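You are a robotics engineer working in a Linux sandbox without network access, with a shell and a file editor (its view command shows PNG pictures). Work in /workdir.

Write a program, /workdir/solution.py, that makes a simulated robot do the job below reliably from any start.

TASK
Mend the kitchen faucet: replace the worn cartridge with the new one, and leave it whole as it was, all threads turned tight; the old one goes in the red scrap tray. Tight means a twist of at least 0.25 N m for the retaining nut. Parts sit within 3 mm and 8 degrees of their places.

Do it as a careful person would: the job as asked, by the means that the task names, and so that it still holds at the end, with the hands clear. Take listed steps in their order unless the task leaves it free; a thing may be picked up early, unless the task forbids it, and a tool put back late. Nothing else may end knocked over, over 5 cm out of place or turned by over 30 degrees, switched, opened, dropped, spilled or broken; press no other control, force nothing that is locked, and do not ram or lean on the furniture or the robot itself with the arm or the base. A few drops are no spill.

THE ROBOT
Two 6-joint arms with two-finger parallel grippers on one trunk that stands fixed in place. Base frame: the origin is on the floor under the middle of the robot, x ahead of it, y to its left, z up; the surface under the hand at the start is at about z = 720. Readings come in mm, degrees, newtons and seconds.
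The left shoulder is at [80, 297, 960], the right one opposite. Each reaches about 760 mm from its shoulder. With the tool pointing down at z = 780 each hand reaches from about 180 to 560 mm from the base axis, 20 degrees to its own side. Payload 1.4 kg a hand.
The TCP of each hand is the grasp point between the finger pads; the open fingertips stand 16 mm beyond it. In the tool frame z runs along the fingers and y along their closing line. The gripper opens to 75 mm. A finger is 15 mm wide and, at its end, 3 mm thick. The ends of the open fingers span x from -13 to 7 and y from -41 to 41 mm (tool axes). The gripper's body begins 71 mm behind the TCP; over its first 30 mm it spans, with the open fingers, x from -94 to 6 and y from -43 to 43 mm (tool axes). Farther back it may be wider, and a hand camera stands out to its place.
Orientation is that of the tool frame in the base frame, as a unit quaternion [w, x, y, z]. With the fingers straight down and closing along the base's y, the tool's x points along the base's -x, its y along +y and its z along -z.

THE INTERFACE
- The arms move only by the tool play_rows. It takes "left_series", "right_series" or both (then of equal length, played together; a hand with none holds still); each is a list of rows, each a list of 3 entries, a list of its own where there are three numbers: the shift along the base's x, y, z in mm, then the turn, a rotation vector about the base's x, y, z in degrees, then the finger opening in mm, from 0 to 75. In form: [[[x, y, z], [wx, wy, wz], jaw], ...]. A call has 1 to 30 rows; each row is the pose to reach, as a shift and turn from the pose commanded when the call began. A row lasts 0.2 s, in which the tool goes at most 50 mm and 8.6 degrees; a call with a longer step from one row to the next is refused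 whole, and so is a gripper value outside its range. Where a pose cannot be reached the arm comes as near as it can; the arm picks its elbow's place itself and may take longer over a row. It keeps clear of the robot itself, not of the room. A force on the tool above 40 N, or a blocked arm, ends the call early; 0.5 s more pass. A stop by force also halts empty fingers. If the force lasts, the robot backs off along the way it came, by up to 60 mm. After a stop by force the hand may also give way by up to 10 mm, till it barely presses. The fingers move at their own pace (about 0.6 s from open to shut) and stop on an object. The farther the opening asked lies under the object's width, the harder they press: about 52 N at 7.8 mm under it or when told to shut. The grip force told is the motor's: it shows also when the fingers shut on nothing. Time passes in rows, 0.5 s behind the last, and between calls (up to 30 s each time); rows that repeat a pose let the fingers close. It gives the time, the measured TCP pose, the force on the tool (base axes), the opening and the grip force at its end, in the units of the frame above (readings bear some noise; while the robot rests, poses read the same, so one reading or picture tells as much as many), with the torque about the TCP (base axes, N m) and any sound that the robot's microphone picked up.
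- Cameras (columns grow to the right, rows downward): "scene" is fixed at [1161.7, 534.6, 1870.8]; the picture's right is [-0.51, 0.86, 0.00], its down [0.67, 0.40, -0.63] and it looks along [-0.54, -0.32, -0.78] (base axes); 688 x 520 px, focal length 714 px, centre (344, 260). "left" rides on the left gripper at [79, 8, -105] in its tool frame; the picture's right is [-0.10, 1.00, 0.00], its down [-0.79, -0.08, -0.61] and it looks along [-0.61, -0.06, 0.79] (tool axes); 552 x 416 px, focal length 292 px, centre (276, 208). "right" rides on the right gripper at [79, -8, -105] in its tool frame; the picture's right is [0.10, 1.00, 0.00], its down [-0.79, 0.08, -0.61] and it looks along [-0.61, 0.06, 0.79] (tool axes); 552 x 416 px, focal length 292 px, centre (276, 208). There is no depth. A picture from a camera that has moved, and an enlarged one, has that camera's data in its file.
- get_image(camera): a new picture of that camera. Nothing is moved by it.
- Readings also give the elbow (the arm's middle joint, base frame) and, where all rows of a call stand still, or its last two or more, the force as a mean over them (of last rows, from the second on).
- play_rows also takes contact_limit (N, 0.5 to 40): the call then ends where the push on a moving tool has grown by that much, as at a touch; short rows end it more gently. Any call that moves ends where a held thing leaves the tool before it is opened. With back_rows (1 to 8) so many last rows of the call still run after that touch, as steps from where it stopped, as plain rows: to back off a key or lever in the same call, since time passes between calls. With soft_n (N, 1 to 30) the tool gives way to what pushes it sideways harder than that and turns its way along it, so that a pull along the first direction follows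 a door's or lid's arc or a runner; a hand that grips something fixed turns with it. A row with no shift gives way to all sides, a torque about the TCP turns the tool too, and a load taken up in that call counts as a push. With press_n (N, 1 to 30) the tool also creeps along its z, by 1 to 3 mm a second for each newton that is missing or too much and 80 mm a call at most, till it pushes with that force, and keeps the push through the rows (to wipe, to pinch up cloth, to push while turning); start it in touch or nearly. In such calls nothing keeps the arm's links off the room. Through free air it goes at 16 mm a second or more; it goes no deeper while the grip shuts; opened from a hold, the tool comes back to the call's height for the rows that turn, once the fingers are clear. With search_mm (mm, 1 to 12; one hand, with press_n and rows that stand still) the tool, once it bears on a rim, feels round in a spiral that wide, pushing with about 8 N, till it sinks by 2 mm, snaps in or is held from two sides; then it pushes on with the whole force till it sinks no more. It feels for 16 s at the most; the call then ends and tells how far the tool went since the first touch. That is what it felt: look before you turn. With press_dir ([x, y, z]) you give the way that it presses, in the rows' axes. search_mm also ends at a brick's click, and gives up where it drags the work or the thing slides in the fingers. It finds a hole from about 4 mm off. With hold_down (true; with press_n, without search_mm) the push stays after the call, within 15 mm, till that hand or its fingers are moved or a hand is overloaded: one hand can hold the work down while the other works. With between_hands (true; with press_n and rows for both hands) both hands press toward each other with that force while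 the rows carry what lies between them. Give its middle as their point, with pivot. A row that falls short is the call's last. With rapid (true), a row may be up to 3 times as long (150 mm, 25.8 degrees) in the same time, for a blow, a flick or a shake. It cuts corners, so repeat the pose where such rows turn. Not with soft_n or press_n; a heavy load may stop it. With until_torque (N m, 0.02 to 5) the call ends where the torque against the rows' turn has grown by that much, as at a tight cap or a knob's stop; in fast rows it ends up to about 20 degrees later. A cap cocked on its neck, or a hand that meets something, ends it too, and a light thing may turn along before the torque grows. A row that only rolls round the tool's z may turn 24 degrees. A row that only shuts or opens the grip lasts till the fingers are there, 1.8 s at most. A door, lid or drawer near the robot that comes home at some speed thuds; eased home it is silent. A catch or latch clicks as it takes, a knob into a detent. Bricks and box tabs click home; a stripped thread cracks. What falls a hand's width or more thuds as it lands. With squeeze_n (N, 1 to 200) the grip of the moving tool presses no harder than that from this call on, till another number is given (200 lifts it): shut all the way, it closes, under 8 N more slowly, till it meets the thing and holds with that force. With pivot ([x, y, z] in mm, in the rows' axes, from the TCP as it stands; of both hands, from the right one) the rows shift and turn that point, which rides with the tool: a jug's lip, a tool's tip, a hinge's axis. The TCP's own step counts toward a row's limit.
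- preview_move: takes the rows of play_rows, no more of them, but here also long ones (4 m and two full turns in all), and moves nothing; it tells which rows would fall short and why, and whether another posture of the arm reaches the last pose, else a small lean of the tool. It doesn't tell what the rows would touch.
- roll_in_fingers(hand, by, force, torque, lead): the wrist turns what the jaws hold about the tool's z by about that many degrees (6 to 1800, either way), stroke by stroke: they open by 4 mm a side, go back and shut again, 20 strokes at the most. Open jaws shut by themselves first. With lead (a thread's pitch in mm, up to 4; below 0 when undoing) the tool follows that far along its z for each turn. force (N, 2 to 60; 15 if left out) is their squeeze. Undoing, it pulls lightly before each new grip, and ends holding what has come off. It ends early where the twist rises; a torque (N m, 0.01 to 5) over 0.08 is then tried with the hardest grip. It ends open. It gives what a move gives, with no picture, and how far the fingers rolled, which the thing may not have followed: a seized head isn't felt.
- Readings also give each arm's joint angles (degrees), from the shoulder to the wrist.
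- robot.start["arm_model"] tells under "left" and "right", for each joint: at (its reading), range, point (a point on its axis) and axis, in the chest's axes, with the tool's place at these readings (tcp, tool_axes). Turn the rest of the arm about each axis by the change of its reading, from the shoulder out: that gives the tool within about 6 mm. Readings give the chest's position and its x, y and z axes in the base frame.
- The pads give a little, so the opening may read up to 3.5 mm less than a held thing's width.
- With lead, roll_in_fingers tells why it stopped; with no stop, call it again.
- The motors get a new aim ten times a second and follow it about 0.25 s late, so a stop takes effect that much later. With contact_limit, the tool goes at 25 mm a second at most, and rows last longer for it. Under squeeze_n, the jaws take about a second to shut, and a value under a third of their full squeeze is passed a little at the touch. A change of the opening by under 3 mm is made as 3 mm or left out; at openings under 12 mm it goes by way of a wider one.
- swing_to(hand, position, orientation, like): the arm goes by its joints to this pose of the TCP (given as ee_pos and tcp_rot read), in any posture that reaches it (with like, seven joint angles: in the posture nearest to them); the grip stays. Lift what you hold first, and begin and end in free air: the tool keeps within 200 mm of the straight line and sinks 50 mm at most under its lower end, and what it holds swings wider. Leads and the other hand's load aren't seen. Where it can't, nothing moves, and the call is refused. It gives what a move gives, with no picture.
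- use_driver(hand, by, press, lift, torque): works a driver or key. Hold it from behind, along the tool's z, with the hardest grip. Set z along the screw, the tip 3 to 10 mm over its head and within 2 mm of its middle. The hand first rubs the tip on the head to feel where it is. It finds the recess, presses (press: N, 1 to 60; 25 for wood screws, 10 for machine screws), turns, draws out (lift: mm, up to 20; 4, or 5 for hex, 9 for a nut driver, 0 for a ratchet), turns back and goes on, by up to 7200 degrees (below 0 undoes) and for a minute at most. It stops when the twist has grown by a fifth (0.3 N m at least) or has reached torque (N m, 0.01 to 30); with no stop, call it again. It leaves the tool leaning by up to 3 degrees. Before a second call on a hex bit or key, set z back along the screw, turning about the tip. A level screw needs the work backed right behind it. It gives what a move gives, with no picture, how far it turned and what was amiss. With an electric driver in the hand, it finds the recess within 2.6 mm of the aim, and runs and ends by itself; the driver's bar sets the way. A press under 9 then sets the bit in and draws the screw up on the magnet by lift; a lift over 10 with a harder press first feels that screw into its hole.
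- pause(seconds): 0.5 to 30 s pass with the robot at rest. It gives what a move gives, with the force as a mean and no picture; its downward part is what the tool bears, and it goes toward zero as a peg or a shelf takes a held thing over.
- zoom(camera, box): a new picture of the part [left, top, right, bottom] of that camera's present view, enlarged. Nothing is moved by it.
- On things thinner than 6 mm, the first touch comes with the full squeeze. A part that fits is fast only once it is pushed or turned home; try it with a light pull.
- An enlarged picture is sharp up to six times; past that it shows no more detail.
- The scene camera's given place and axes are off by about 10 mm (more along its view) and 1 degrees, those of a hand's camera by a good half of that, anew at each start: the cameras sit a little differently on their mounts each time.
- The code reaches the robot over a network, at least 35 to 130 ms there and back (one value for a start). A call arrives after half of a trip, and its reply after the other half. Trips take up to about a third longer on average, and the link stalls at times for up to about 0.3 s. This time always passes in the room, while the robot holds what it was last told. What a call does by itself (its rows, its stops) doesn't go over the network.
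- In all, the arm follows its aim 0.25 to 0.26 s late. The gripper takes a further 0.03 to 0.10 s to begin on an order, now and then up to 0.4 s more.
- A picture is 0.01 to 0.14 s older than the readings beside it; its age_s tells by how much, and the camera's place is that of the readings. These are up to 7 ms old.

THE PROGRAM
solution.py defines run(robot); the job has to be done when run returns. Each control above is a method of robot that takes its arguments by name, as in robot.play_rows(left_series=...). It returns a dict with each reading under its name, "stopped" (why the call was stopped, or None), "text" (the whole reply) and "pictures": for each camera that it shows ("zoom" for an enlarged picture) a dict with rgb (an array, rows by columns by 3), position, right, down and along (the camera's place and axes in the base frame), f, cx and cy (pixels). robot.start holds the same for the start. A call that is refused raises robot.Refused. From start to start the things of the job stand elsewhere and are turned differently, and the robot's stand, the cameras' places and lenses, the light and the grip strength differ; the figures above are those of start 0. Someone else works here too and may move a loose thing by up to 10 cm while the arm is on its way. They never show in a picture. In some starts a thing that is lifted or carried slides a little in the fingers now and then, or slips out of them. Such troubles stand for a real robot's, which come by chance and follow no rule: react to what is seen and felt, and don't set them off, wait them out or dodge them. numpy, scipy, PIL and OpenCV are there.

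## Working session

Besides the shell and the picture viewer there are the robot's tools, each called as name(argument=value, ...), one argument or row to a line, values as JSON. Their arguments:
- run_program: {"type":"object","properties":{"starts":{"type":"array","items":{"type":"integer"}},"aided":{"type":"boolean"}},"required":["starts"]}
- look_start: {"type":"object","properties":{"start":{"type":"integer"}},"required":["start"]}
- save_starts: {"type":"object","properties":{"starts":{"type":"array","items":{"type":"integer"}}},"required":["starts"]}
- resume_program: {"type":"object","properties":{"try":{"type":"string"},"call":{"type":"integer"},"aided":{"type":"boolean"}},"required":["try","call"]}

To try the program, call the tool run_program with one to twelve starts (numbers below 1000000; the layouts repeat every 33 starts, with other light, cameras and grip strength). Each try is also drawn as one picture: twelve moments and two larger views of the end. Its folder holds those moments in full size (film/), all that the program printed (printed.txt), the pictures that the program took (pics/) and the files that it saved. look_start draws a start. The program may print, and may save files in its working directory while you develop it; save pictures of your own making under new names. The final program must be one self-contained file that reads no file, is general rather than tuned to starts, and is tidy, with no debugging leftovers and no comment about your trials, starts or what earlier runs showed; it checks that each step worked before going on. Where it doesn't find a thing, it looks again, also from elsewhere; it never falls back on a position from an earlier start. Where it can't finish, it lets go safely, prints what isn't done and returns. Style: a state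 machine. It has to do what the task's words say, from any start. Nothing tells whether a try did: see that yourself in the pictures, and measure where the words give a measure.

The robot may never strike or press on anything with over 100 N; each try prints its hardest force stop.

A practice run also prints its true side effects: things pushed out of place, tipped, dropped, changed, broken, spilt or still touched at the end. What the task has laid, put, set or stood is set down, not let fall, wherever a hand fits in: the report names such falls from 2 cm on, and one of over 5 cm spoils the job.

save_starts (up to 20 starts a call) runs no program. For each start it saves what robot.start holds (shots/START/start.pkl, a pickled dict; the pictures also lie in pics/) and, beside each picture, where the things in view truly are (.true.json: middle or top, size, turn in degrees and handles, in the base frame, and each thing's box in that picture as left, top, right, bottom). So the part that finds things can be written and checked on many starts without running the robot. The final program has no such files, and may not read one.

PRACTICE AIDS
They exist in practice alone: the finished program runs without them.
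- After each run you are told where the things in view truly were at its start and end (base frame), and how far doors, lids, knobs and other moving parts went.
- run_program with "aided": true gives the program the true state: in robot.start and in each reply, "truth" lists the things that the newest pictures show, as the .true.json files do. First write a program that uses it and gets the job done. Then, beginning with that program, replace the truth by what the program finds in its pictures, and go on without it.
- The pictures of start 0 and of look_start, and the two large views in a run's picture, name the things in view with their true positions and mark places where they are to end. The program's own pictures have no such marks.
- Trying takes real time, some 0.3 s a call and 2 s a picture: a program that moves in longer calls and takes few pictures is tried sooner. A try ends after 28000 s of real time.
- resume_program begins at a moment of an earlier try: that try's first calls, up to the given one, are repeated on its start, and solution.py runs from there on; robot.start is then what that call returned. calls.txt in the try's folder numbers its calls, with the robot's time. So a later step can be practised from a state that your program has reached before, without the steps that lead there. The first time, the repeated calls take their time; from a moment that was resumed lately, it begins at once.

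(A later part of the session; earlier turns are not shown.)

```bash
cd /workdir && cat src/f_parts.py src/g_scene.py
```

```text
# ---------------------------------------------------------------- the faucet and its parts

SPOUT = np.array([[*reach * along(-169.0)[:2], np.interp(reach, [28, 63, 140, 165, 175], [43, 47, 83, 76, 58]), 12]
                  for reach in np.arange(34.0, 176.0, 10.0)])
BODY = Shape(tubes=[(0, 27.9, 24, 74), (18, 20.8, 74, 88)],
             circles=[(3.73, *hole) for hole in BOARD_HOLES]
             + [(38.1, 0, 0, 19), (27.7, 0, 0, 73.9), (20.7, 0, 0, 74), (20.8, 0, 0, 88), (18, 0, 0, 88)],
             blocks=[bar(-69.5, 69.5, 59.5, 0, 17.9)], balls=SPOUT)
BOARD, TRAY = np.array([70.0, 60.0]), np.array([65.0, 50.0])
FIXTURE = np.r_[SPOUT, [[x, y, 3, 15] for x in np.linspace(-58, 58, 7) for y in np.linspace(-48, 48, 6)]]
COLUMN = np.array([[0, 0, 46, 29], [0, 0, 66, 22]])
NECK_TOP, STEM_TOP = 115.0, 140.0
TRAY_FLOOR = 4.0
SIDEWAYS = np.array([1.0, 0.0, 0.0])
KEY = np.array(list(product((18, 19, 20), (-2.5, 0, 2.5), (23, 26, 29, 32, 33.5))))


class Part:
    """A thing to be handled, and what is known of it now.

    balls: (x, y, z, radius) of spheres that cover it.
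    width, tips: its width between the fingers, and the fingertips' height over its underside.
    far_holds: further (pitch, tips, width) for a hand that has to reach far out.
    sides: the headings, in its own frame, from which the hand can take it.
    seat, entry: the height of its underside when it is mounted, and when it meets its close fit.
    yaw: its heading when it is mounted.
    period: the least turn that leaves it looking the same; 0 for a round part.
    rests: the ways it can lie, the upright one first. Each is the direction in its own frame that
        then points up, and from how many degrees off it falls into that rest.
    handles: (point, closing line, width) for taking it when it has fallen over.
    """

    def __init__(self, name, shape, colour, balls, width=0, tips=0, far_holds=(), sides=range(0, 360, 10),
                 seat=0, entry=0, yaw=90, period=0, rests=((UP, 0),), handles=()):
        self.name, self.shape, self.colour, self.balls = name, shape, colour, np.array(balls, float)
        self.width, self.entry, self.period, self.handles = width, entry, period, handles
        self.rests = [(unit(np.array(up, float)), leeway) for up, leeway in rests]
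        self.middle = (shape.points.min(0) + shape.points.max(0)) / 2
        self.clear = (entry if "cartridge" in name else STEM_TOP) + 13
        self.seat = upright([0, 0, seat], yaw)
        self.frame, self.lost = self.seat, False
        self.key_votes = np.zeros(4)
        pitches, tips, widths = np.array([(pitch, tips, width) for pitch in range(0, 61, 4)] + list(far_holds)).T
        self.grasps = np.array([[hand_pose([0, 0, 0], yaw, pitch) for pitch in pitches] for yaw in sides])
        self.grasps[..., :2, 3] = -self.grasps[..., :2, :3] @ PAD
        self.grasps[..., 2, 3] = tips - self.grasps[..., 2, :3] @ FINGERTIP
        self.widths = np.tile(widths, (len(sides), 1))

    @property
    def keyed(self):
        return self.period == 360

    @property
    def on_faucet(self):
        return not self.lost and norm(self.frame[:2, 3]) < 15

    @property
    def fallen(self):
        return not self.on_faucet and self.frame[2, :3] @ self.rests[0][0] < 0.8

    @property
    def seated(self):
        """Whether it sits in its place, within the 3 mm and 8 degrees that are allowed."""
        change = inv(self.seat) @ self.frame
        twist = abs(turn_vector(change[:3, :3])[2]) if self.keyed else 0
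        aside = norm((apply(change, self.middle) - self.middle)[:2])
        return aside < 2.7 and -4 < change[2, 3] < 2.7 and tilt_of(change) < 6 and twist < 7

    def resting(self, up):
        """Its pose on the table at the origin, with the given direction of its own pointing up."""
        ahead = SIDEWAYS + 0.01 * UP
        ahead = unit(ahead - up * (ahead @ up))
        return pose(-UP * (self.shape.points @ up).min(), np.array([ahead, np.cross(up, ahead), up]))

    def lowest(self, frame):
        return apply(frame, self.shape.points)[:, 2].min()

    def turned(self, frame, vector):
        """A pose of the part, turned about the middle of its axis."""
        pivot = apply(frame, self.middle * UP)
        return pose(pivot, turn(vector)) @ shifted(frame, -pivot)

    def balls_at(self, frame):
        return np.c_[apply(frame, self.balls[:, :3]), self.balls[:, 3]]


def round_handles(height, width, step=10):
    return [(height * UP, along(angle), width) for angle in range(0, 360, step)]


def make_lever():
    shape = Shape(tubes=[(0, 17.95, 0, 22), (0, 15, 22, 26)],
                  circles=[(18, 0, 0, 0), (18, 0, 0, 21.8), (15.1, 0, 0, 26)],
                  blocks=[bar(16, 89.6, 6.8, 14.2, 21.1, rise=12.5), prism(4, 6.2, 0, 12)])
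    handles = [(np.array([x, 0, 15 + x / 6]), side * np.array(line), width) for x in (38, 62) for side in (-1, 1)
               for line, width in (([0, 1, 0], 13.6), ([-0.17, 0, 0.985], 7.4))]
    handles += [(11 * UP, along(angle), 36) for angle in (60, 90, 120, 240, 270, 300)]
    return Part("lever", shape, is_pale, [[0, 0, 8, 19]] + [[x, 0, 15 + x / 6, 8] for x in range(23, 90, 12)],
                width=36, tips=4, sides=range(145, 216, 5), seat=121.3, entry=STEM_TOP, yaw=91, period=360,
                rests=[([-0.333, 0, 1], 44), ([0.125, 1, 0], 32), ([0.125, -1, 0], 32), ([0.073, 0, -1], 20)],
                handles=handles)


def make_dome():
    shape = Shape(tubes=[(22, 28, 0, 40), (12.5, 24, 40, 45), (12.5, 26, 36, 42)],
                  circles=[(27.8, 0, 0, 0), (24.1, 0, 0, 45), (12.3, 0, 0, 45)])
    return Part("dome", shape, is_pale, [[0, 0, 17, 29]], width=56, tips=17, seat=74, entry=106,
                rests=[(UP, 28), (SIDEWAYS, 20), (-UP, 20)], handles=round_handles(21, 56))


def make_nut():
    shape = Shape(circles=[(13, 0, 0, 25), (21.3, 0, 0, 0.4)],
                  blocks=[prism(12, 24.27, 0.5, 22), prism(12, 24.27, 22, 24.95)])
    return Part("nut", shape, is_brass, [[0, 0, 1, 25]], width=49.4, tips=6, sides=range(0, 360, 30), seat=81,
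                entry=103, period=30, rests=[(UP, 36), (SIDEWAYS, 20), (-UP, 20)], handles=round_handles(12, 49.4, 30))


def make_ring(name, colour, radius, seat):
    shape = Shape(tubes=[(12.45, radius, 0, 9)],
                  circles=[(edge, 0, 0, height) for edge in (12.45, radius) for height in (0.4, 9)])
    return Part(name, shape, colour, [[0, 0, -8, radius]], width=2 * radius, tips=3, seat=seat, entry=NECK_TOP,
                rests=[(UP, 44), (SIDEWAYS, 0)], handles=round_handles(4.5, 2 * radius))


def make_cartridge(name, colour):
    shape = Shape(tubes=[(0, 17.47, 1, 34), (0, 11.95, 34, 55)],
                  circles=[(17.47, 0, 0, 2), (17.47, 0, 0, 34.3), (11.95, 0, 0, 34.3), (11.95, 0, 0, 55.3)],
                  blocks=[prism(4, 5.8, 55.3, 79.8), bar(17, 20.5, 3.5, 21.5, 34)])
    return Part(name, shape, colour, [[0, 0, 17, 21], [0, 0, 45, 13], [0, 0, 71, 9]], width=24, tips=38,
                far_holds=[(64, 45, 24), (70, 65, 14.2)], seat=60, entry=88, period=360,
                rests=[(UP, 12), (-SIDEWAYS, 20)], handles=round_handles(46, 24) + round_handles(11, 35, 20))


def make_tray():
    rim = [[x, y, 25, 10] for x in np.linspace(-57, 57, 9) for y in np.linspace(-42, 42, 7)
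           if abs(x) == 57 or abs(y) == 42]
    return Part("scrap tray", Shape(blocks=[bar(-64.5, 64.5, 49.5, 0, 35)]), is_red, rim, period=180)


def opening_for(width, play=20):
    return min(width + play, WIDE_OPEN)


def stand_off(tools):
    """The poses from which the hand comes to the given ones: back along the fingers, and higher."""
    back = np.broadcast_to(np.eye(4), tools.shape).copy()
    back[..., :3, 3] = tools[..., 2, :3] * [25, 0, 25] - 32 * UP
    return tools @ back


def hand_balls(opening):
    """Spheres that cover the hand, in the tool's frame; the last five cover its body and camera."""
    finger = np.array([[3, 1.5, 14, 2], [-4, 2, 12, 4], [-2, 2, 2, 9], [-7, 4, -10, 12], [-14, 7, -26, 16],
                       [-16, 15, -46, 20], [-45, 15, -48, 20], [-75, 15, -58, 16]]) + [0, opening / 2, 0, 0]
    rest = [[-44, 0, -100, 48], [-44, 0, -166, 60], [-44, 0, -240, 48], [86, 6, -111, 22], [40, 4, -120, 16]]
    return np.r_[finger, finger * [1, -1, 1, 1], rest]


def clearance(balls, obstacles):
    """For each set of spheres, the room to the obstacles, which reach down to the table."""
    x, y, z, radius = np.moveaxis(balls, -1, 0).astype(np.float32)
    room = np.full(x.shape, np.inf, np.float32)
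    for at_x, at_y, at_z, size in obstacles.tolist():
        aside = np.maximum(np.sqrt((x - at_x) ** 2 + (y - at_y) ** 2) - size, 0)
        room = np.minimum(room, aside ** 2 + np.maximum(z - at_z - size, 0) ** 2)
    return (np.sqrt(room) - radius).min(-1)


def placed(frames, balls):
    """The spheres at each of several poses."""
    middles = balls[:, :3] @ frames[:, :3, :3].transpose(0, 2, 1) + frames[:, None, :3, 3]
    return np.concatenate([middles, np.broadcast_to(balls[:, 3:], middles.shape[:2] + (1,))], -1)


def behind(view, points, balls):
    """Which points the spheres hide from the camera."""
    rays, middles = unit(points - view.eye), balls[:, :3] - view.eye
    return ((middles ** 2).sum(1) - (rays @ middles.T) ** 2 < balls[:, 3] ** 2).any(-1)


# ---------------------------------------------------------------- keeping track of things

Fit = namedtuple("Fit", "score frame")
score_of = attrgetter("score")


class Scene:
    """Knows where everything is, from the hand's pictures."""

    LOOKOUTS = np.array([[-100, 120, 0], [110, 120, 0], [120, -130, 0], [-110, -140, 0]], float)
    YAWS = (0, -20, 20, -40), (-60, 50, -40, 30)
    GRID = level_grid([0, 0, 0], 320, 4)

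    def __init__(self, arm):
        self.arm, self.model = arm, arm.model
        self.parts = [make_lever(), make_dome(), make_ring("limit ring", is_red, 18.8, 106), make_nut(),
                      make_ring("nylon ring", is_pale, 19.47, 94), make_cartridge("worn cartridge", is_olive),
                      make_cartridge("new cartridge", is_blue), make_tray()]
        self.lever, self.dome, _, self.nut, _, self.worn, self.new, self.tray = self.parts
        self.new.lost = self.tray.lost = True
        self.held, self.grasp = None, np.eye(4)
        self.bare, self.table = np.zeros((2, *self.GRID.shape[:2]), bool)
        self.leaflet = np.zeros((0, 4))

    def others(self, *left_out):
        return [part for part in self.parts if not part.lost and part not in left_out]

    def solids(self, *left_out):
        """What may hide things, as shapes with their poses."""
        return [(BODY, np.eye(4))] + [(part.shape, part.frame) for part in self.others(*left_out, self.tray)]

    def obstacles(self, part, column=True, slack=0):
        """Spheres round all but the part. With slack, the leaflet counts as lower: it is light and may be brushed."""
        balls = [other.balls_at(other.frame) for other in self.others(part) if column or not other.on_faucet]
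        return np.concatenate([FIXTURE, COLUMN if column else COLUMN[:0], self.leaflet - [0, 0, 11 * slack, 0], *balls])

    def in_tray(self, points, margin=0):
        return (abs(apply(inv(self.tray.frame), points)[..., :2]) < TRAY + margin).all(-1) & (not self.tray.lost)

    @property
    def held_frame(self):
        return self.arm.tool @ inv(self.grasp)

    # ---- handling

    def travel(self, goal):
        """Takes the hand, and what it holds, over everything to the goal."""
        balls = hand_balls(self.arm.gap if self.held else self.arm.opening)
        if self.held:
            balls = np.r_[balls, np.pad(apply(inv(self.grasp), self.held.shape.points), ((0, 0), (0, 1)))]
        ends = np.array([self.arm.tool, goal])
        balls = placed(ends, balls)
        lowest = (balls[..., 2] - balls[..., 3] - ends[:, None, 2, 3]).min()
        self.arm.travel(goal, (168 if self.lever.on_faucet and not self.held else 154) - lowest)

    def grip(self, part, width):
        """Shuts the fingers on a part, and tells by their gap whether they have it."""
        self.grasp = inv(part.frame) @ self.arm.tool
        self.arm.grip(0)
        if -4.5 < self.arm.gap - width < 2.5:
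            self.held, self.arm.holding = part, max(width - 7, width / 3)
        return self.held is part

    def let_go(self):
        self.held.frame, self.held = self.held_frame, None
        self.arm.holding = False
        self.arm.play([shifted(self.arm.command, UP * (tool_reading(self.arm.reply) - self.arm.command)[2, 3])])
        self.arm.grip(opening_for(self.arm.gap + 1))

    def back_off(self):
        """Takes the open hand back from whatever lies between its fingers."""
        if self.arm.tool[2, 3] < 160:
            with suppress(Trouble):
                self.arm.move(stand_off(self.arm.aim), step=15)

    def check_free(self, frame):
        """Looks whether the table is still bare where the held part is to stand."""
        view = self.arm.look()
        balls = self.held.balls_at(frame)
        under = (norm(self.GRID[..., None, :2] - balls[:, :2], axis=-1) < balls[:, 3] + 6).any(-1)
        hiding = np.r_[self.held.balls_at(self.held_frame) + [0, 0, 0, 14], self.obstacles(self.held) + [0, 0, 0, 4]]
        plain = view.shows(self.GRID) & ~behind(view, self.GRID, hiding) & (unit(view.eye - self.GRID)[..., 2] > 0.45)
        around = plain & self.bare & ndimage.binary_dilation(under, iterations=12)
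        taken = under & plain & ~bare_table(view, self.GRID, around, 2)
        if taken.sum() > 12:
            self.bare &= ~taken
            raise Trouble(f"something is in the place meant for the {self.held.name}")

    # ---- the faucet

    def find_faucet(self):
        """Looks for the board's holes, and moves the origin there. Returns the sighting."""
        for x, y, yaw, pitch in ((400, 140, -10, 4), (400, 140, -50, 10), (350, 0, -30, 10), (380, 300, 0, 10),
                                 (450, 140, -10, 25), (300, 140, -20, -5)):
            self.arm.travel(hand_pose([x - self.model.fitted[0], y - self.model.fitted[1], 250], yaw, pitch), 250)
            view = self.arm.look()
            holes, pixels = find_board_holes(view, view.on_plane(view.centre - [0, 70], BOARD_TOP), 200)
            if len(holes) >= 2:
                self.model.fitted[:2] += (view.on_plane(pixels, BOARD_TOP) - holes).mean(0)[:2]
                self.model.guess[:2] = self.model.fitted[:2]
                return view, holes, pixels
        raise Trouble("the faucet is nowhere to be seen")

    def calibrate(self):
        """Looks at the faucet from many sides, to learn where hand and camera truly are."""
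        sightings = [self.find_faucet()]
        self.model.fit(sightings)
        views = [sightings[0][0]]
        for _ in range(7):
            poses = self.model.viewpoints(50 * UP, (240, 280, 330), range(-100, 101, 20), range(-15, 40, 10))
            apart = self.model.solve(poses)[0][:, None] - [view.joints for view in views]
< truncated lines 292-330 >
...oints, 22)
        for _ in range(2):
            view = self.arm.look(np.r_[points, BOARD_HOLES[2:], 28 * along(np.arange(0, 360, 45)) + 70 * UP], 8)
            faucet, score = self.faucet_in(view, 4, part)
            if score > 0.35:
                self.model.local = inv(faucet)
                view.place(self.model)
                break
            self.arm.rest()
        return view

    def match(self, view, part, guesses, reach, rise, spread, axes=np.eye(3)):
        """The pose near one of the guesses that suits the picture best, and its score.

        A picture tells little of depth, so a part in its close fit is moved along the line of sight to the axis.
        """
        others = self.solids(part)
        frame = search(view, part.shape, guesses, reach, rise, others)
        frame, score = track(view, part.shape, frame, spread, others, axes)
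        shown, expected = (len(visible_edges(view, part.shape, at, others)[0]) for at in (frame, guesses[0]))
        if norm(frame[:2, 3]) < 4 and frame[2, 3] < part.entry - 2:
            ray = unit(frame[:3, 3] - view.eye)
            frame = shifted(frame, -ray * (ray[:2] @ frame[:2, 3]) / (ray[:2] @ ray[:2] + 0.1))
        return Fit(score * min(1.0, 1.5 * shown / max(expected, 90)), frame)

    def key_sign(self, view, frame):
        """Above 0 if the picture shows the new cartridge's key where its pose puts it; 0 if that is hidden."""
        points = apply(frame, KEY)
        sights = apply(inv(frame), points[:, None] + unit(view.eye - points)[:, None] * np.arange(1, 70, 1.5)[:, None])
        radii, heights = norm(sights[..., :2], axis=-1), sights[..., 2]
        walls = np.interp(heights, [34, 35, 55, 56, 80, 81], [17.9, 12.5, 12.5, 8, 8, 0])
        seen = view.shows(points) & (radii >= walls).all(1)
        if seen.sum() < 3:
            return 0.0
        ray = unit(points.mean(0) - view.eye)
        side = unit(np.cross(ray, UP))
        outward = along(np.arange(0, 360, 10))[:, :2] @ [side, np.cross(side, ray)]
        around = points[(points @ outward.T).argmax(0)] + 3 * outward
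        key, around = (np.log(view.colours(at, view.smooth) + 12) for at in (points[seen], around))
        contrast = np.percentile(norm(key[:, None] - around, axis=2), 10, axis=1) * (key[:, 0] > key[:, 2] - 0.45)
        return min(np.median(contrast) - 0.33, 0.5) * min(1.0, 2 * seen.mean())

    def cartridge_turn(self, view, part, fit):
        """Sets a cartridge's turn about its axis by its square stem, and by all that was seen of its key."""
        steep = unit(view.eye - apply(fit.frame, 80 * UP))[2] > 0.35
        if steep or abs(fit.frame[2, 2]) < 0.5:
            guesses = [fit.frame @ upright([0, 0, 0], twist) for twist in sorted(range(-45, 45, 3), key=abs)]
            again = self.match(view, part, guesses, 0.7, 1, [1, 1, 1, 0.7, 0.7, 2], fit.frame[:3, :3])
            fit = again if again.score > fit.score + 0.01 else fit
        if part is not self.new or part.on_faucet:
            return fit
        frames = [fit.frame @ upright([0, 0, 0], yaw) for yaw in range(0, 360, 90)]
        votes = part.key_votes + [self.key_sign(view, frame) for frame in frames]
        part.key_votes = np.roll(votes, -votes.argmax())
        return Fit(fit.score, frames[votes.argmax()])

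    def see_held(self):
        """Measures how the held part lies in the fingers. Returns whether it could be made out."""
        part = self.held
        view = self.look_at(part)
        part.frame = frame = view.tool @ inv(self.grasp)
        axes = turn([0, 0, hand_angles(view.tool)[0]])
        spread = np.array([1.5, 0.7, 1.5, 0.7, 2.5, 2.5 if part.period else 0.01])
        best = self.match(view, part, [frame], 2.5, 1, spread, axes)
        pivot = view.tool @ pose(PAD)
        for swings, enough in ((range(-28, 29, 4), 0.6), ([*range(-88, -30, 5), *range(33, 90, 5)], 0.5)):
            if best.score < enough:
                guesses = [pivot @ pose(rotation=turn([0, swing, 0])) @ inv(pivot) @ frame
                           for swing in sorted(swings, key=abs)]
                guess = self.match(view, part, guesses, 12, 1, spread * [3, 3, 3, 3, 3, 1], axes).frame
                slid = self.match(view, part, [guess], 1, 1, spread, axes)
                best = slid if slid.score > max(best.score + 0.05, 1 - enough) else best
        if best.score < 0.4:
            return False
        turned_over = "ring" in part.name and best.frame[:3, 2] @ view.tool[:3, :3] @ EASY_UP < 0
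        part.frame = part.turned(best.frame, 180 * turned_over * best.frame[:3, 0])
        self.grasp = inv(part.frame) @ view.tool
        if tilt_of(inv(frame) @ part.frame) > 12:
            raise Trouble(f"the {part.name} has swung round in the fingers")
        return True

    def see(self, part, least=0.5):
        """Measures the pose of a part that lies about where it was last seen. Returns whether it is there."""
        view = self.look_at(part)
        directed = part.period or abs(part.frame[2, 2]) < 0.97
        standing_cartridge = "cartridge" in part.name and not part.fallen
        twists = sorted(range(-12, 13, 3), key=abs) if directed and not standing_cartridge else [0]
        guesses = [part.turned(part.frame, twist * UP) for twist in twists]
        twist = 2 if directed else 0.01
        if part.on_faucet:
            rises = np.r_[0, -2, 2, 4.5, part.seat[2, 3] - part.frame[2, 3], part.entry - part.frame[2, 3]]
            guesses = [shifted(guess, UP * rise) for guess in guesses for rise in rises]
            best = self.match(view, part, guesses, 2.5, 0, [0.7, 0.7, 1.5, 2, 2, twist])
        else:
            spread = [2, 2, 1.5, 0.7, 0.7, twist]
            fits = [self.match(view, part, shifted(guesses, rise * UP), 12, 0.15, spread) for rise in (0, -4, 4)]
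            best = max(fits, key=lambda fit: fit.score + 0.08 * (fit is fits[0]))
        if best.score > least - 0.1 and "cartridge" in part.name:
            best = self.cartridge_turn(view, part, best)
        if best.score > least:
            part.frame = best.frame
        return best.score > least

    # ---- searching

    def overlook(self, target, yaws=YAWS[0]):
        """A whole picture of the table round the target, or of as near a place as can be looked at."""
        self.model.local = np.eye(4)
        for share in (1, 0.8, 0.6, 0.3, 0):
            nearer = target * [share, share, 1]
            poses = self.model.viewpoints(nearer, (330, 300, 380, 440), yaws, (0, 10, -10, 20, 30, 40))
            if len(poses):
                self.travel(poses[0])
                return self.arm.look()
        raise Trouble("the table cannot be looked at")

    def survey(self):
        """Maps the bare table and the leaflet, and finds the tray and the new cartridge."""
        views = [self.overlook(target) for target in self.LOOKOUTS]
        near = abs(norm(self.GRID, axis=2) - 152) < 68
        self.bare = np.any([bare_table(view, self.GRID, near) for view in views], 0)
        self.table = outline_filled(self.bare)
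        self.map_leaflet(views)
        for part in (self.tray, self.new):
            patches = [patch for view in views for patch in self.patches(view, part, by_colour=True)]
            if patches:
                part.frame = pose(max(patches, key=lambda patch: patch[0])[1])
            part.lost = True
            self.find(part, by_colour=True)

    def map_leaflet(self, views):
        """The leaflet stands like a tent on the right: behind a straight edge, where neither table nor tray shows."""
        red = np.any([is_red(view.colours(self.GRID)) & view.shows(self.GRID) for view in views], 0)
        low = ndimage.binary_opening(self.bare, np.ones((7, 7)))
        low |= ndimage.binary_dilation(ndimage.binary_opening(red, np.ones((5, 5))), iterations=5)
        tall = ndimage.grey_opening(~low, 13)
        edges = (y - self.GRID @ along(angle) for angle in range(74, 107, 2) for y in range(-330, -140, 4))
        inward = max(edges, key=lambda inward: np.sign(inward[tall & (abs(inward) < 16)]).sum())
        depth = np.minimum(4 * ndimage.distance_transform_edt(tall), inward + 2)[::3, ::3]
        heights = np.minimum(2.75 * depth[depth > 0], 265) - 15
        self.leaflet = np.c_[self.GRID[::3, ::3][depth > 0, :2], heights, np.full(len(heights), 6)]

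    def patches(self, view, part, by_colour):
        """Sizes and places of what has the part's colour, or else does not belong where it lies."""
        colours = view.colours(self.GRID)
        odd = part.colour(colours)
        if not by_colour:
            sights = [self.GRID + (view.eye - self.GRID) * height / view.eye[2] for height in (0, BOARD_TOP, 35)]
            board = np.any([(abs(sight[..., :2]) < BOARD + 6).all(-1) for sight in sights[:2]], 0)
            tray = np.any([self.in_tray(sight, 6) for sight in sights], 0) & (part is not self.tray)
            odd = np.where(board, odd | ~is_wood(colours) & (abs(sights[1][..., :2]) < BOARD - 6).all(-1),
                           np.where(tray, ~is_red(colours) & self.in_tray(sights[2], -8),
                                    ndimage.binary_closing(self.bare, iterations=6)
                                    & (odd | self.bare & ~bare_table(view, self.GRID, self.bare, 2))))
            known = [other.balls_at(other.frame) + [0, 0, 5, 9] for other in self.others(part, self.tray)]
            column = [[0, 0, height, 32] for height in range(20, 81, 12)]
            odd &= ~behind(view, self.GRID, np.concatenate([SPOUT + [0, 0, 0, 5], column, *known]))
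            odd &= norm(sights[1][..., :2], axis=-1) > 42
        odd = ndimage.binary_closing(odd & view.shows(self.GRID), iterations=2)
        labels, count = ndimage.label(ndimage.binary_opening(odd, np.ones((2, 2))))
        cells = [labels == label for label in range(1, count + 1)]
        return [(cell.sum(), view.on_plane(view.pixels(self.GRID[cell].mean(0)), 15))
                for cell in cells if cell.sum() > 10 and self.table[cell].mean() > 0.3]

    def identify(self, part, place):
        """The pose, of all in which the part could lie at a place, that suits an enlarged picture best."""
        view = self.arm.look(place, norm(part.shape.points - part.middle, axis=1).max() + 30)
        levels = [0] + [BOARD_TOP] * (abs(place[:2]) < BOARD + 15).all().item()
        levels += [TRAY_FLOOR] * (part is not self.tray and self.in_tray(place).item())
        fits = []
        for (up, _), level in product(part.rests, levels):
            rest = shifted(part.resting(up), level * UP)
            middle = apply(rest, part.middle)
            at = view.on_plane(view.pixels(place), middle[2])
            period = 360 if abs(up[2]) < 0.999 else 90 if "cartridge" in part.name else part.period
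            yaws = heading(part.frame[:3, 0]) + np.arange(0, max(period, 1), 6)
            guesses = [upright(at, yaw) @ shifted(rest, -middle) for yaw in yaws]
            spread = [3, 3, 1.5, 1, 1, 3 if period else 0.01]
            fit = self.match(view, part, guesses, 28, 0, spread)
            fit = self.match(view, part, [part.turned(fit.frame, twist * UP) for twist in (0, -3, 3)], 3, 0.15, spread)
            if fit.score < 0.7 and part is not self.tray:
                guesses = [part.turned(fit.frame, lean * along(angle))
                           for lean, angle in product((7, 14, 22), range(0, 360, 30))]
                leaning = self.match(view, part, guesses, 7, 0.5, np.add(spread, [0, 0, 3, 4, 4, 0]))
                fit = max(fit, Fit(leaning.score - 0.06, leaning.frame), key=score_of)
            fits.append(Fit(fit.score * self.likeness(view, part, fit.frame), fit.frame))
        return max(fits, key=score_of)

    def likeness(self, view, part, frame):
        """From 0 to 1, whether a shape that suits the picture may be the part: by its colour and where it lies."""
        points, across = visible_edges(view, part.shape, frame, self.solids(part))
        middle = apply(frame, part.middle)
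        possible = (part in (self.tray, self.new) or (abs(middle[:2]) < BOARD + 10).all() or self.in_tray(middle, 10)
                    or norm(self.GRID[self.bare] - middle * [1, 1, 0], axis=1).min() < 30)
        taken = any(norm(apply(other.frame, other.middle) - middle) < 12
                    for other in self.others(part, self.tray) if not other.on_faucet)
        if taken or not possible or len(points) < 20:
            return 0.0
        coloured = [part.colour(view.colours(points + side * across, view.smooth)) for side in (-1.5, 1.5)]
        return min(1.0, 0.5 + 2 * np.any(coloured, 0).mean())

    def find(self, part, by_colour=False):
        """Looks for a part: from where the hand is, from above its last place, and then all round."""
        if not part.lost and self.see(part):
            return
        last = part.frame[:3, 3] * [1, 1, 0]
        targets = [last, *sorted(self.LOOKOUTS, key=lambda target: norm(target - last))]
        for yaws, least in zip(self.YAWS, (0.55, 0.48)):
            tried = []
            for target in targets:
                view = self.overlook(target, yaws)
                if target is last and not part.lost and self.see(part, least):
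                    return
                self.bare |= self.table & bare_table(view, self.GRID, self.bare)
                patches = sorted(self.patches(view, part, by_colour),
                                 key=lambda patch: (norm(patch[1] - last) + 80) / np.sqrt(min(patch[0], 150)))
                for _, place in patches[:3]:
                    if all(norm(place - other) > 25 for other in tried):
                        tried.append(place)
                        if self.spotted(part, place, yaws, least):
                            return
                if target is last and part.entry and not by_colour and self.on_the_faucet(part, yaws, least + 0.07):
                    return
        raise Missing(f"the {part.name} is nowhere to be seen")

    def spotted(self, part, place, yaws, least):
        """Takes a close look at a place. Returns whether the part lies there."""
        view = self.overlook(place, yaws)
        places = [patch[1] for patch in self.patches(view, part, part is self.tray) if norm(patch[1] - place) < 35]
        fit = self.identify(part, min(places, key=lambda near: norm(near - place), default=place))
        if fit.score > least:
            part.frame, part.lost, part.key_votes = fit.frame, False, np.zeros(4)
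        return fit.score > least and self.see(part, least - 0.08)

    def on_the_faucet(self, part, yaws, least):
        """Takes a close look at the faucet. Returns whether the part is on it."""
        before = part.frame, part.lost
        part.frame, part.lost = upright(part.seat[:3, 3], 90 if part.keyed else heading(part.frame[:3, 0])), False
        self.overlook(80 * UP, yaws)
        if self.see(part, least):
            return True
        part.frame, part.lost = before
        return False
```

```bash
cd /workdir && sed -n 95,160p src/g_scene.py; cat src/h_plan.py
```

```text
            self.arm.travel(hand_pose([x - self.model.fitted[0], y - self.model.fitted[1], 250], yaw, pitch), 250)
            view = self.arm.look()
            holes, pixels = find_board_holes(view, view.on_plane(view.centre - [0, 70], BOARD_TOP), 200)
            if len(holes) >= 2:
                self.model.fitted[:2] += (view.on_plane(pixels, BOARD_TOP) - holes).mean(0)[:2]
                self.model.guess[:2] = self.model.fitted[:2]
                return view, holes, pixels
        raise Trouble("the faucet is nowhere to be seen")

    def calibrate(self):
        """Looks at the faucet from many sides, to learn where hand and camera truly are."""
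        sightings = [self.find_faucet()]
        self.model.fit(sightings)
        views = [sightings[0][0]]
        for _ in range(7):
            poses = self.model.viewpoints(50 * UP, (240, 280, 330), range(-100, 101, 20), range(-15, 40, 10))
            apart = self.model.solve(poses)[0][:, None] - [view.joints for view in views]
            self.travel(poses[norm(apart * [1.5, 1, 1, 1.5, 1, 0.6], axis=2).min(1).argmax()])
            tips = apply(self.arm.tool, [[0, -40, 5], [0, 40, 5]])
            views.append(self.arm.look(np.r_[BOARD_HOLES, [120 * UP], tips], 12 + 25 / len(sightings)))
            holes, pixels = find_board_holes(views[-1], np.zeros(3), 45)
            if len(holes) >= 2:
                sightings.append((views[-1], holes, pixels))
                self.model.fit(sightings)
        tips = find_fingertips(views, self.model)
        self.model.fit(sightings, tips)
        marks, sightings = np.r_[BOARD_HOLES, [100 * UP]], []
        for view in views[1:]:
            frame, score = self.faucet_in(view, 5)
            if score > 0.5:
                sightings.append((view, marks, view.pixels(apply(frame, marks))))
        if len(sightings) < 4 or not tips:
            raise Trouble("the faucet could not be measured")
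        self.model.fit(sightings, tips)

    def faucet_in(self, view, reach, unsure=None):
        """Where the faucet, with the parts that are surely on it, stands in a view."""
        self.model.local = np.eye(4)
        view.place(self.model)
        if self.held:
            self.held.frame = view.tool @ inv(self.grasp)
        loose = [part for part in self.others(self.tray)
                 if part in (self.held, self.lever, unsure) or not part.on_faucet]
        faucet = Group(self.solids(*loose))
        hiding = [(part.shape, part.frame) for part in loose]
        frame = search(view, faucet, [np.eye(4)], reach, 1, hiding)
        return track(view, faucet, frame, [reach / 2] * 3 + [reach / 10] * 3, hiding)

    # ---- measuring parts

    def look_at(self, part):
        """An enlarged picture of a part. Near the faucet, all places are set right by it."""
        frame = self.held_frame if part is self.held else part.frame
        points = apply(frame, part.shape.points[::5])
        if norm(frame[:2, 3]) > 15:
            return self.arm.look(points, 22)
        for _ in range(2):
            view = self.arm.look(np.r_[points, BOARD_HOLES[2:], 28 * along(np.arange(0, 360, 45)) + 70 * UP], 8)
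            faucet, score = self.faucet_in(view, 4, part)
            if score > 0.35:
                self.model.local = inv(faucet)
                view.place(self.model)
                break
            self.arm.rest()
        return view

# ---------------------------------------------------------------- choosing grasps and places

class Planner:
    """Chooses among hand poses by their effort: a sum of what makes each one awkward."""

    USUAL, REGRASP = 5.0, 14.0
    STEEPEST_FOR_MOUNTING = 34.0

    def __init__(self, scene):
        self.scene, self.model = scene, scene.model
        self.tried = []

    def effort(self, tools, part, on_faucet, opening=None, slack=0):
        """The effort of each tool pose; infinite where it is out of reach or too near to something."""
        shape, tools = tools.shape[:-2], tools.reshape(-1, 4, 4)
        hand = hand_balls(opening or opening_for(part.width))
        balls = placed(tools, hand)
        heights = balls[..., 2] - balls[..., 3]
        swept = np.concatenate([balls, placed(stand_off(tools), hand)], 1)
        room = np.min([heights[:, -5:].min(1) - 4, (swept[..., 0] - swept[..., 3]).min(1) - self.model.front,
                       clearance(swept, self.scene.obstacles(part, not on_faucet, slack)) + slack], 0)
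        possible = (room > 1) & (heights.min(1) > -1) & (tools[:, 2, 2] < -0.3)
        ease = np.zeros(len(tools))
        if possible.any():
            lifted = shifted(tools[possible], 65 * UP) if on_faucet else stand_off(tools[possible])
            ease[possible] = np.minimum(self.model.ease(tools[possible]), self.model.ease(lifted) + 4)
        yaw, pitch, roll = hand_angles(tools).T
        aside = wrapped(yaw - heading((tools[:, :3, 3] - self.model.shoulder).T))
        effort = ((np.maximum(25 - ease, 0) / 6) ** 2 + (np.maximum(18 - room, 0) / 4) ** 2
                  + (aside / 45) ** 2 + ((pitch - 14) / 12) ** 2 + (roll / 20) ** 2
                  + on_faucet * 2 * np.maximum(pitch - self.STEEPEST_FOR_MOUNTING, 0))
        return np.where(ease > 4, effort, np.inf).reshape(shape)

    def repetition(self, tools):
        """An extra effort for poses like those from which the part has been tried for before."""
        return sum(8 * np.exp(-(((tools - tool)[..., :3, :] / [0.5, 0.5, 0.5, 40]) ** 2).sum((-2, -1)))
                   for tool in self.tried)

    @staticmethod
    def twisting(part, goal):
        """The extra effort of bringing a part to its goal with another heading. Round ones go back as they were."""
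        if goal is not part.seat:
            return 0.0
        return np.inf if part.keyed else 0.0 if part.period else 5.0

    def grasp(self, part, goal=None):
        """The best way to take a part: the tool's pose in the part's frame, the width gripped and the opening.

        The pose where the part is to go is kept in mind. In a tight spot the fingers open less.
        """
        for play, slack in ((20, 0), (10, 2), (10, 4), (10, 7)):
            if part.fallen:
                grasps, widths, effort = self.righting_grasps(part, play, slack)
            else:
                grasps, widths = part.grasps, part.widths
                tools = part.frame @ grasps
                effort = self.effort(tools, part, part.on_faucet, opening_for(part.width, play), slack)
                effort += self.repetition(tools)
                if goal is not None:
                    later = self.effort(goal @ grasps, part, goal is part.seat)
                    later = np.minimum(later, later.min(0) + self.twisting(part, goal))
                    effort += np.minimum(later, later.min() + self.REGRASP)
            if np.isfinite(effort.min()):
                best = np.unravel_index(effort.argmin(), effort.shape)
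                self.tried.append(part.frame @ grasps[best])
                return grasps[best], widths[best], opening_for(widths[best], play)
        raise Trouble(f"the hand cannot get at the {part.name}")

    def fallen_grasps(self, part, frame, play=20, slack=0):
        """Grasps on a fallen part, their widths and efforts, and the least efforts of putting it down again."""
        floor, found = max(part.lowest(frame), 0), []
        for point, line, width in part.handles:
            line = frame[:3, :3] @ line
            if abs(line[2]) > 0.72:
                continue
            square = hand_pose(apply(frame, point), heading(line) - 90, 0, np.degrees(np.arcsin(line[2])))
            tools = np.array([square @ pose(rotation=turn([0, -pitch, 0])) @ pose(-PAD) for pitch in range(-40, 61, 5)])
            tools[:, 2, 3] = np.maximum(tools[:, 2, 3], floor + 3 - tools[:, 2, :3] @ FINGERTIP)
            effort = self.effort(tools, part, False, opening_for(width, play), slack) + 40 * line[2] ** 2
            if norm(point - part.balls[0, :3]) > part.balls[0, 3] + 10:
                effort[clearance(placed(tools, hand_balls(width)), part.balls_at(frame)[:1]) < 0] = np.inf
            grasps = inv(frame) @ tools
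            found.append((grasps, np.full(len(tools), width), effort + self.repetition(tools),
                          self.landings(part, grasps, width)[0].min(0)))
        return map(np.concatenate, zip(*found))

    def righting_grasps(self, part, play, slack):
        """Grasps on a fallen part, their widths, and the efforts of taking it so and putting it down better."""
        grasps, widths, taking, landing = self.fallen_grasps(part, part.frame, play, slack)
        effort, weighed = np.full(len(grasps), np.inf), set()
        for i in np.argsort(taking + landing):
            if taking[i] + landing[i] + 2 * self.USUAL < effort.min() and landing[i].round(1) not in weighed:
                weighed.add(landing[i].round(1))
                effort[i] = taking[i] + self.parking(part, grasps[i], widths[i], look_ahead=False)[0]
        return grasps, widths, effort

    def landings(self, part, grasps, width):
        """The ways in which each grasp can bring the part to the table, as near to upright as may be.

        Returns their efforts, the part's direction that is then up, and the one that is up when it has settled.
        """
        easy = grasps[:, :3, :3] @ EASY_UP
        balls = placed(grasps, hand_balls(width + 4) + np.outer([0] * 16 + [6] * 5, [0, 0, 0, 1]))
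        options, urgency = [], 90 + 40 * len(self.tried)
        for rest, leeway in part.rests:
            rests = unit(easy * [1, 1, 0] + 1e-6) if abs(rest[0]) > 0.9 else rest + 0 * easy
            toward = unit(np.cross(np.cross(rests, easy), rests) + 1e-9)
            for off in range(0, leeway + 1, 4):
                ups = np.cos(np.radians(off)) * rests + np.sin(np.radians(off)) * toward
                heights = (balls[..., :3] @ ups[..., None])[..., 0] - balls[..., 3]
                possible = ((heights.min(1) > (ups @ part.shape.points.T).min(1) - 0.5)
                            & ((grasps[:, :3, 2] * ups).sum(1) < -0.32))
                strain = np.degrees(np.arccos(np.clip((ups * easy).sum(1), -1, 1)))
                effort = urgency * (1 - rest[2]) + off + 10 * (off / max(leeway, 1)) ** 2 + (strain / 14) ** 2
                options.append((np.where(possible, effort, np.inf), ups, rests))
        return [np.array(column) for column in zip(*options)]

    def parking(self, part, grasp, width, look_ahead=True):
        """The least effort of putting a held part on the bare table, and its pose there.

        If it cannot be set upright at once, it is laid where the next grasp will be good.
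        """
        best = np.inf, None
        landings, ups, rests = (column[:, 0] for column in self.landings(part, grasp[None], width))
        for i in np.argsort(landings):
            if landings[i] + 2 * self.USUAL >= best[0]:
                break
            frames, effort = self.places(part, grasp, width, ups[i])
            if look_ahead and rests[i, 2] < 0.9:
                fall = np.cross(rests[i], ups[i])
                settling = pose(rotation=turn(np.degrees(np.arcsin(norm(fall))) * unit(fall + 1e-9)))
                for yaw, row in enumerate(effort):
                    order = np.argsort(row)
                    row[order[3:]] = np.inf
                    for spot in order[:3][np.isfinite(row[order[:3]])]:
                        frame = frames[yaw, spot] @ settling
                        _, _, taking, landing = self.fallen_grasps(part, shifted(frame, -part.lowest(frame) * UP))
                        row[spot] += min((taking + landing).min(), 500) / 2
            if landings[i] + effort.min(initial=np.inf) < best[0]:
                best = landings[i] + effort.min(), frames.reshape(-1, 4, 4)[effort.argmin()]
        return best

    def places(self, part, grasp, width, up):
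        """Poses on the bare table, by heading and spot, for a held part with this side up; and their efforts."""
        scene, rest = self.scene, part.resting(up)
        free = 4 * ndimage.distance_transform_edt(scene.bare)
        spots = scene.GRID[::4, ::4][free[::4, ::4] > part.balls[0, 3] + 12]
        yaws = np.arange(-180, 180, 20)
        frames = np.repeat([upright([0, 0, 0], 90 + yaw) @ rest for yaw in yaws], len(spots), 0)
        frames[:, :3, 3] += np.tile(spots, (len(yaws), 1))
        balls = placed(frames, part.balls)
        cells = np.clip(np.round((balls[..., :2] - scene.GRID[0, 0, :2]) / 4).astype(int), 0, len(free) - 1)
        margin = (free[cells[..., 0], cells[..., 1]] - balls[..., 3]).min(1)
        room = clearance(balls * [1, 1, 0, 1], scene.obstacles(part) * [1, 1, 0, 1] + [0, 0, 1, 0])
        steady = up @ part.rests[0][0] > 0.99
        wanted = 30 if steady else 55
        effort = (np.maximum(wanted - margin, 0) / 7) ** 2 + (np.maximum(wanted - room, 0) / 6) ** 2
        if steady:
            effort += np.minimum(room, 120) / 60 + part.keyed * np.minimum(np.repeat(yaws, len(spots)) / 25, 9) ** 2
        possible = (margin > 12) & (room > 12)
        effort[possible] += self.effort(frames[possible] @ grasp, part, False, opening_for(width))
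        effort[~possible] = np.inf
        return frames.reshape(len(yaws), -1, 4, 4), effort.reshape(len(yaws), -1)

    def turned(self, goal):
        """The goal of the held part, turned to suit the hand; None if it is better taken anew."""
        part = self.scene.held
        frames = np.array([goal @ upright([0, 0, 0], yaw) for yaw in range(0, 360, 10)])
        effort = self.effort(frames @ self.scene.grasp, part, goal is part.seat)
        effort[1:] += self.twisting(part, goal)
        least = self.effort(goal @ part.grasps, part, goal is part.seat).min()
        return frames[effort.argmin()] if effort.min() < least + self.REGRASP + 6 else None

    def sweep(self, nut):
        """Poses on the nut, from flat to flat and counter-clockwise, that make up the best stroke."""
        bearing = heading(-self.model.shoulder)
        first = 30 * round((bearing - 90 - heading(nut.frame[:3, 0])) / 30) + heading(nut.frame[:3, 0])
        place = nut.seat[:3, 3] + 3 * UP
        tools = np.array([upright(place, first + yaw) @ nut.grasps[0] for yaw in range(0, 181, 30)])
        effort = self.effort(tools, nut, True)
        strokes = [(effort[start:start + steps + 1, pitch].max() + 20 / steps, start, steps, pitch)
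                   for steps in (1, 2, 3, 4) for start in range(7 - steps) for pitch in range(tools.shape[1])]
        least, start, steps, pitch = min(strokes)
        if not np.isfinite(least):
            raise Trouble("the hand cannot turn the nut")
        return tools[start:start + steps + 1, pitch]
```

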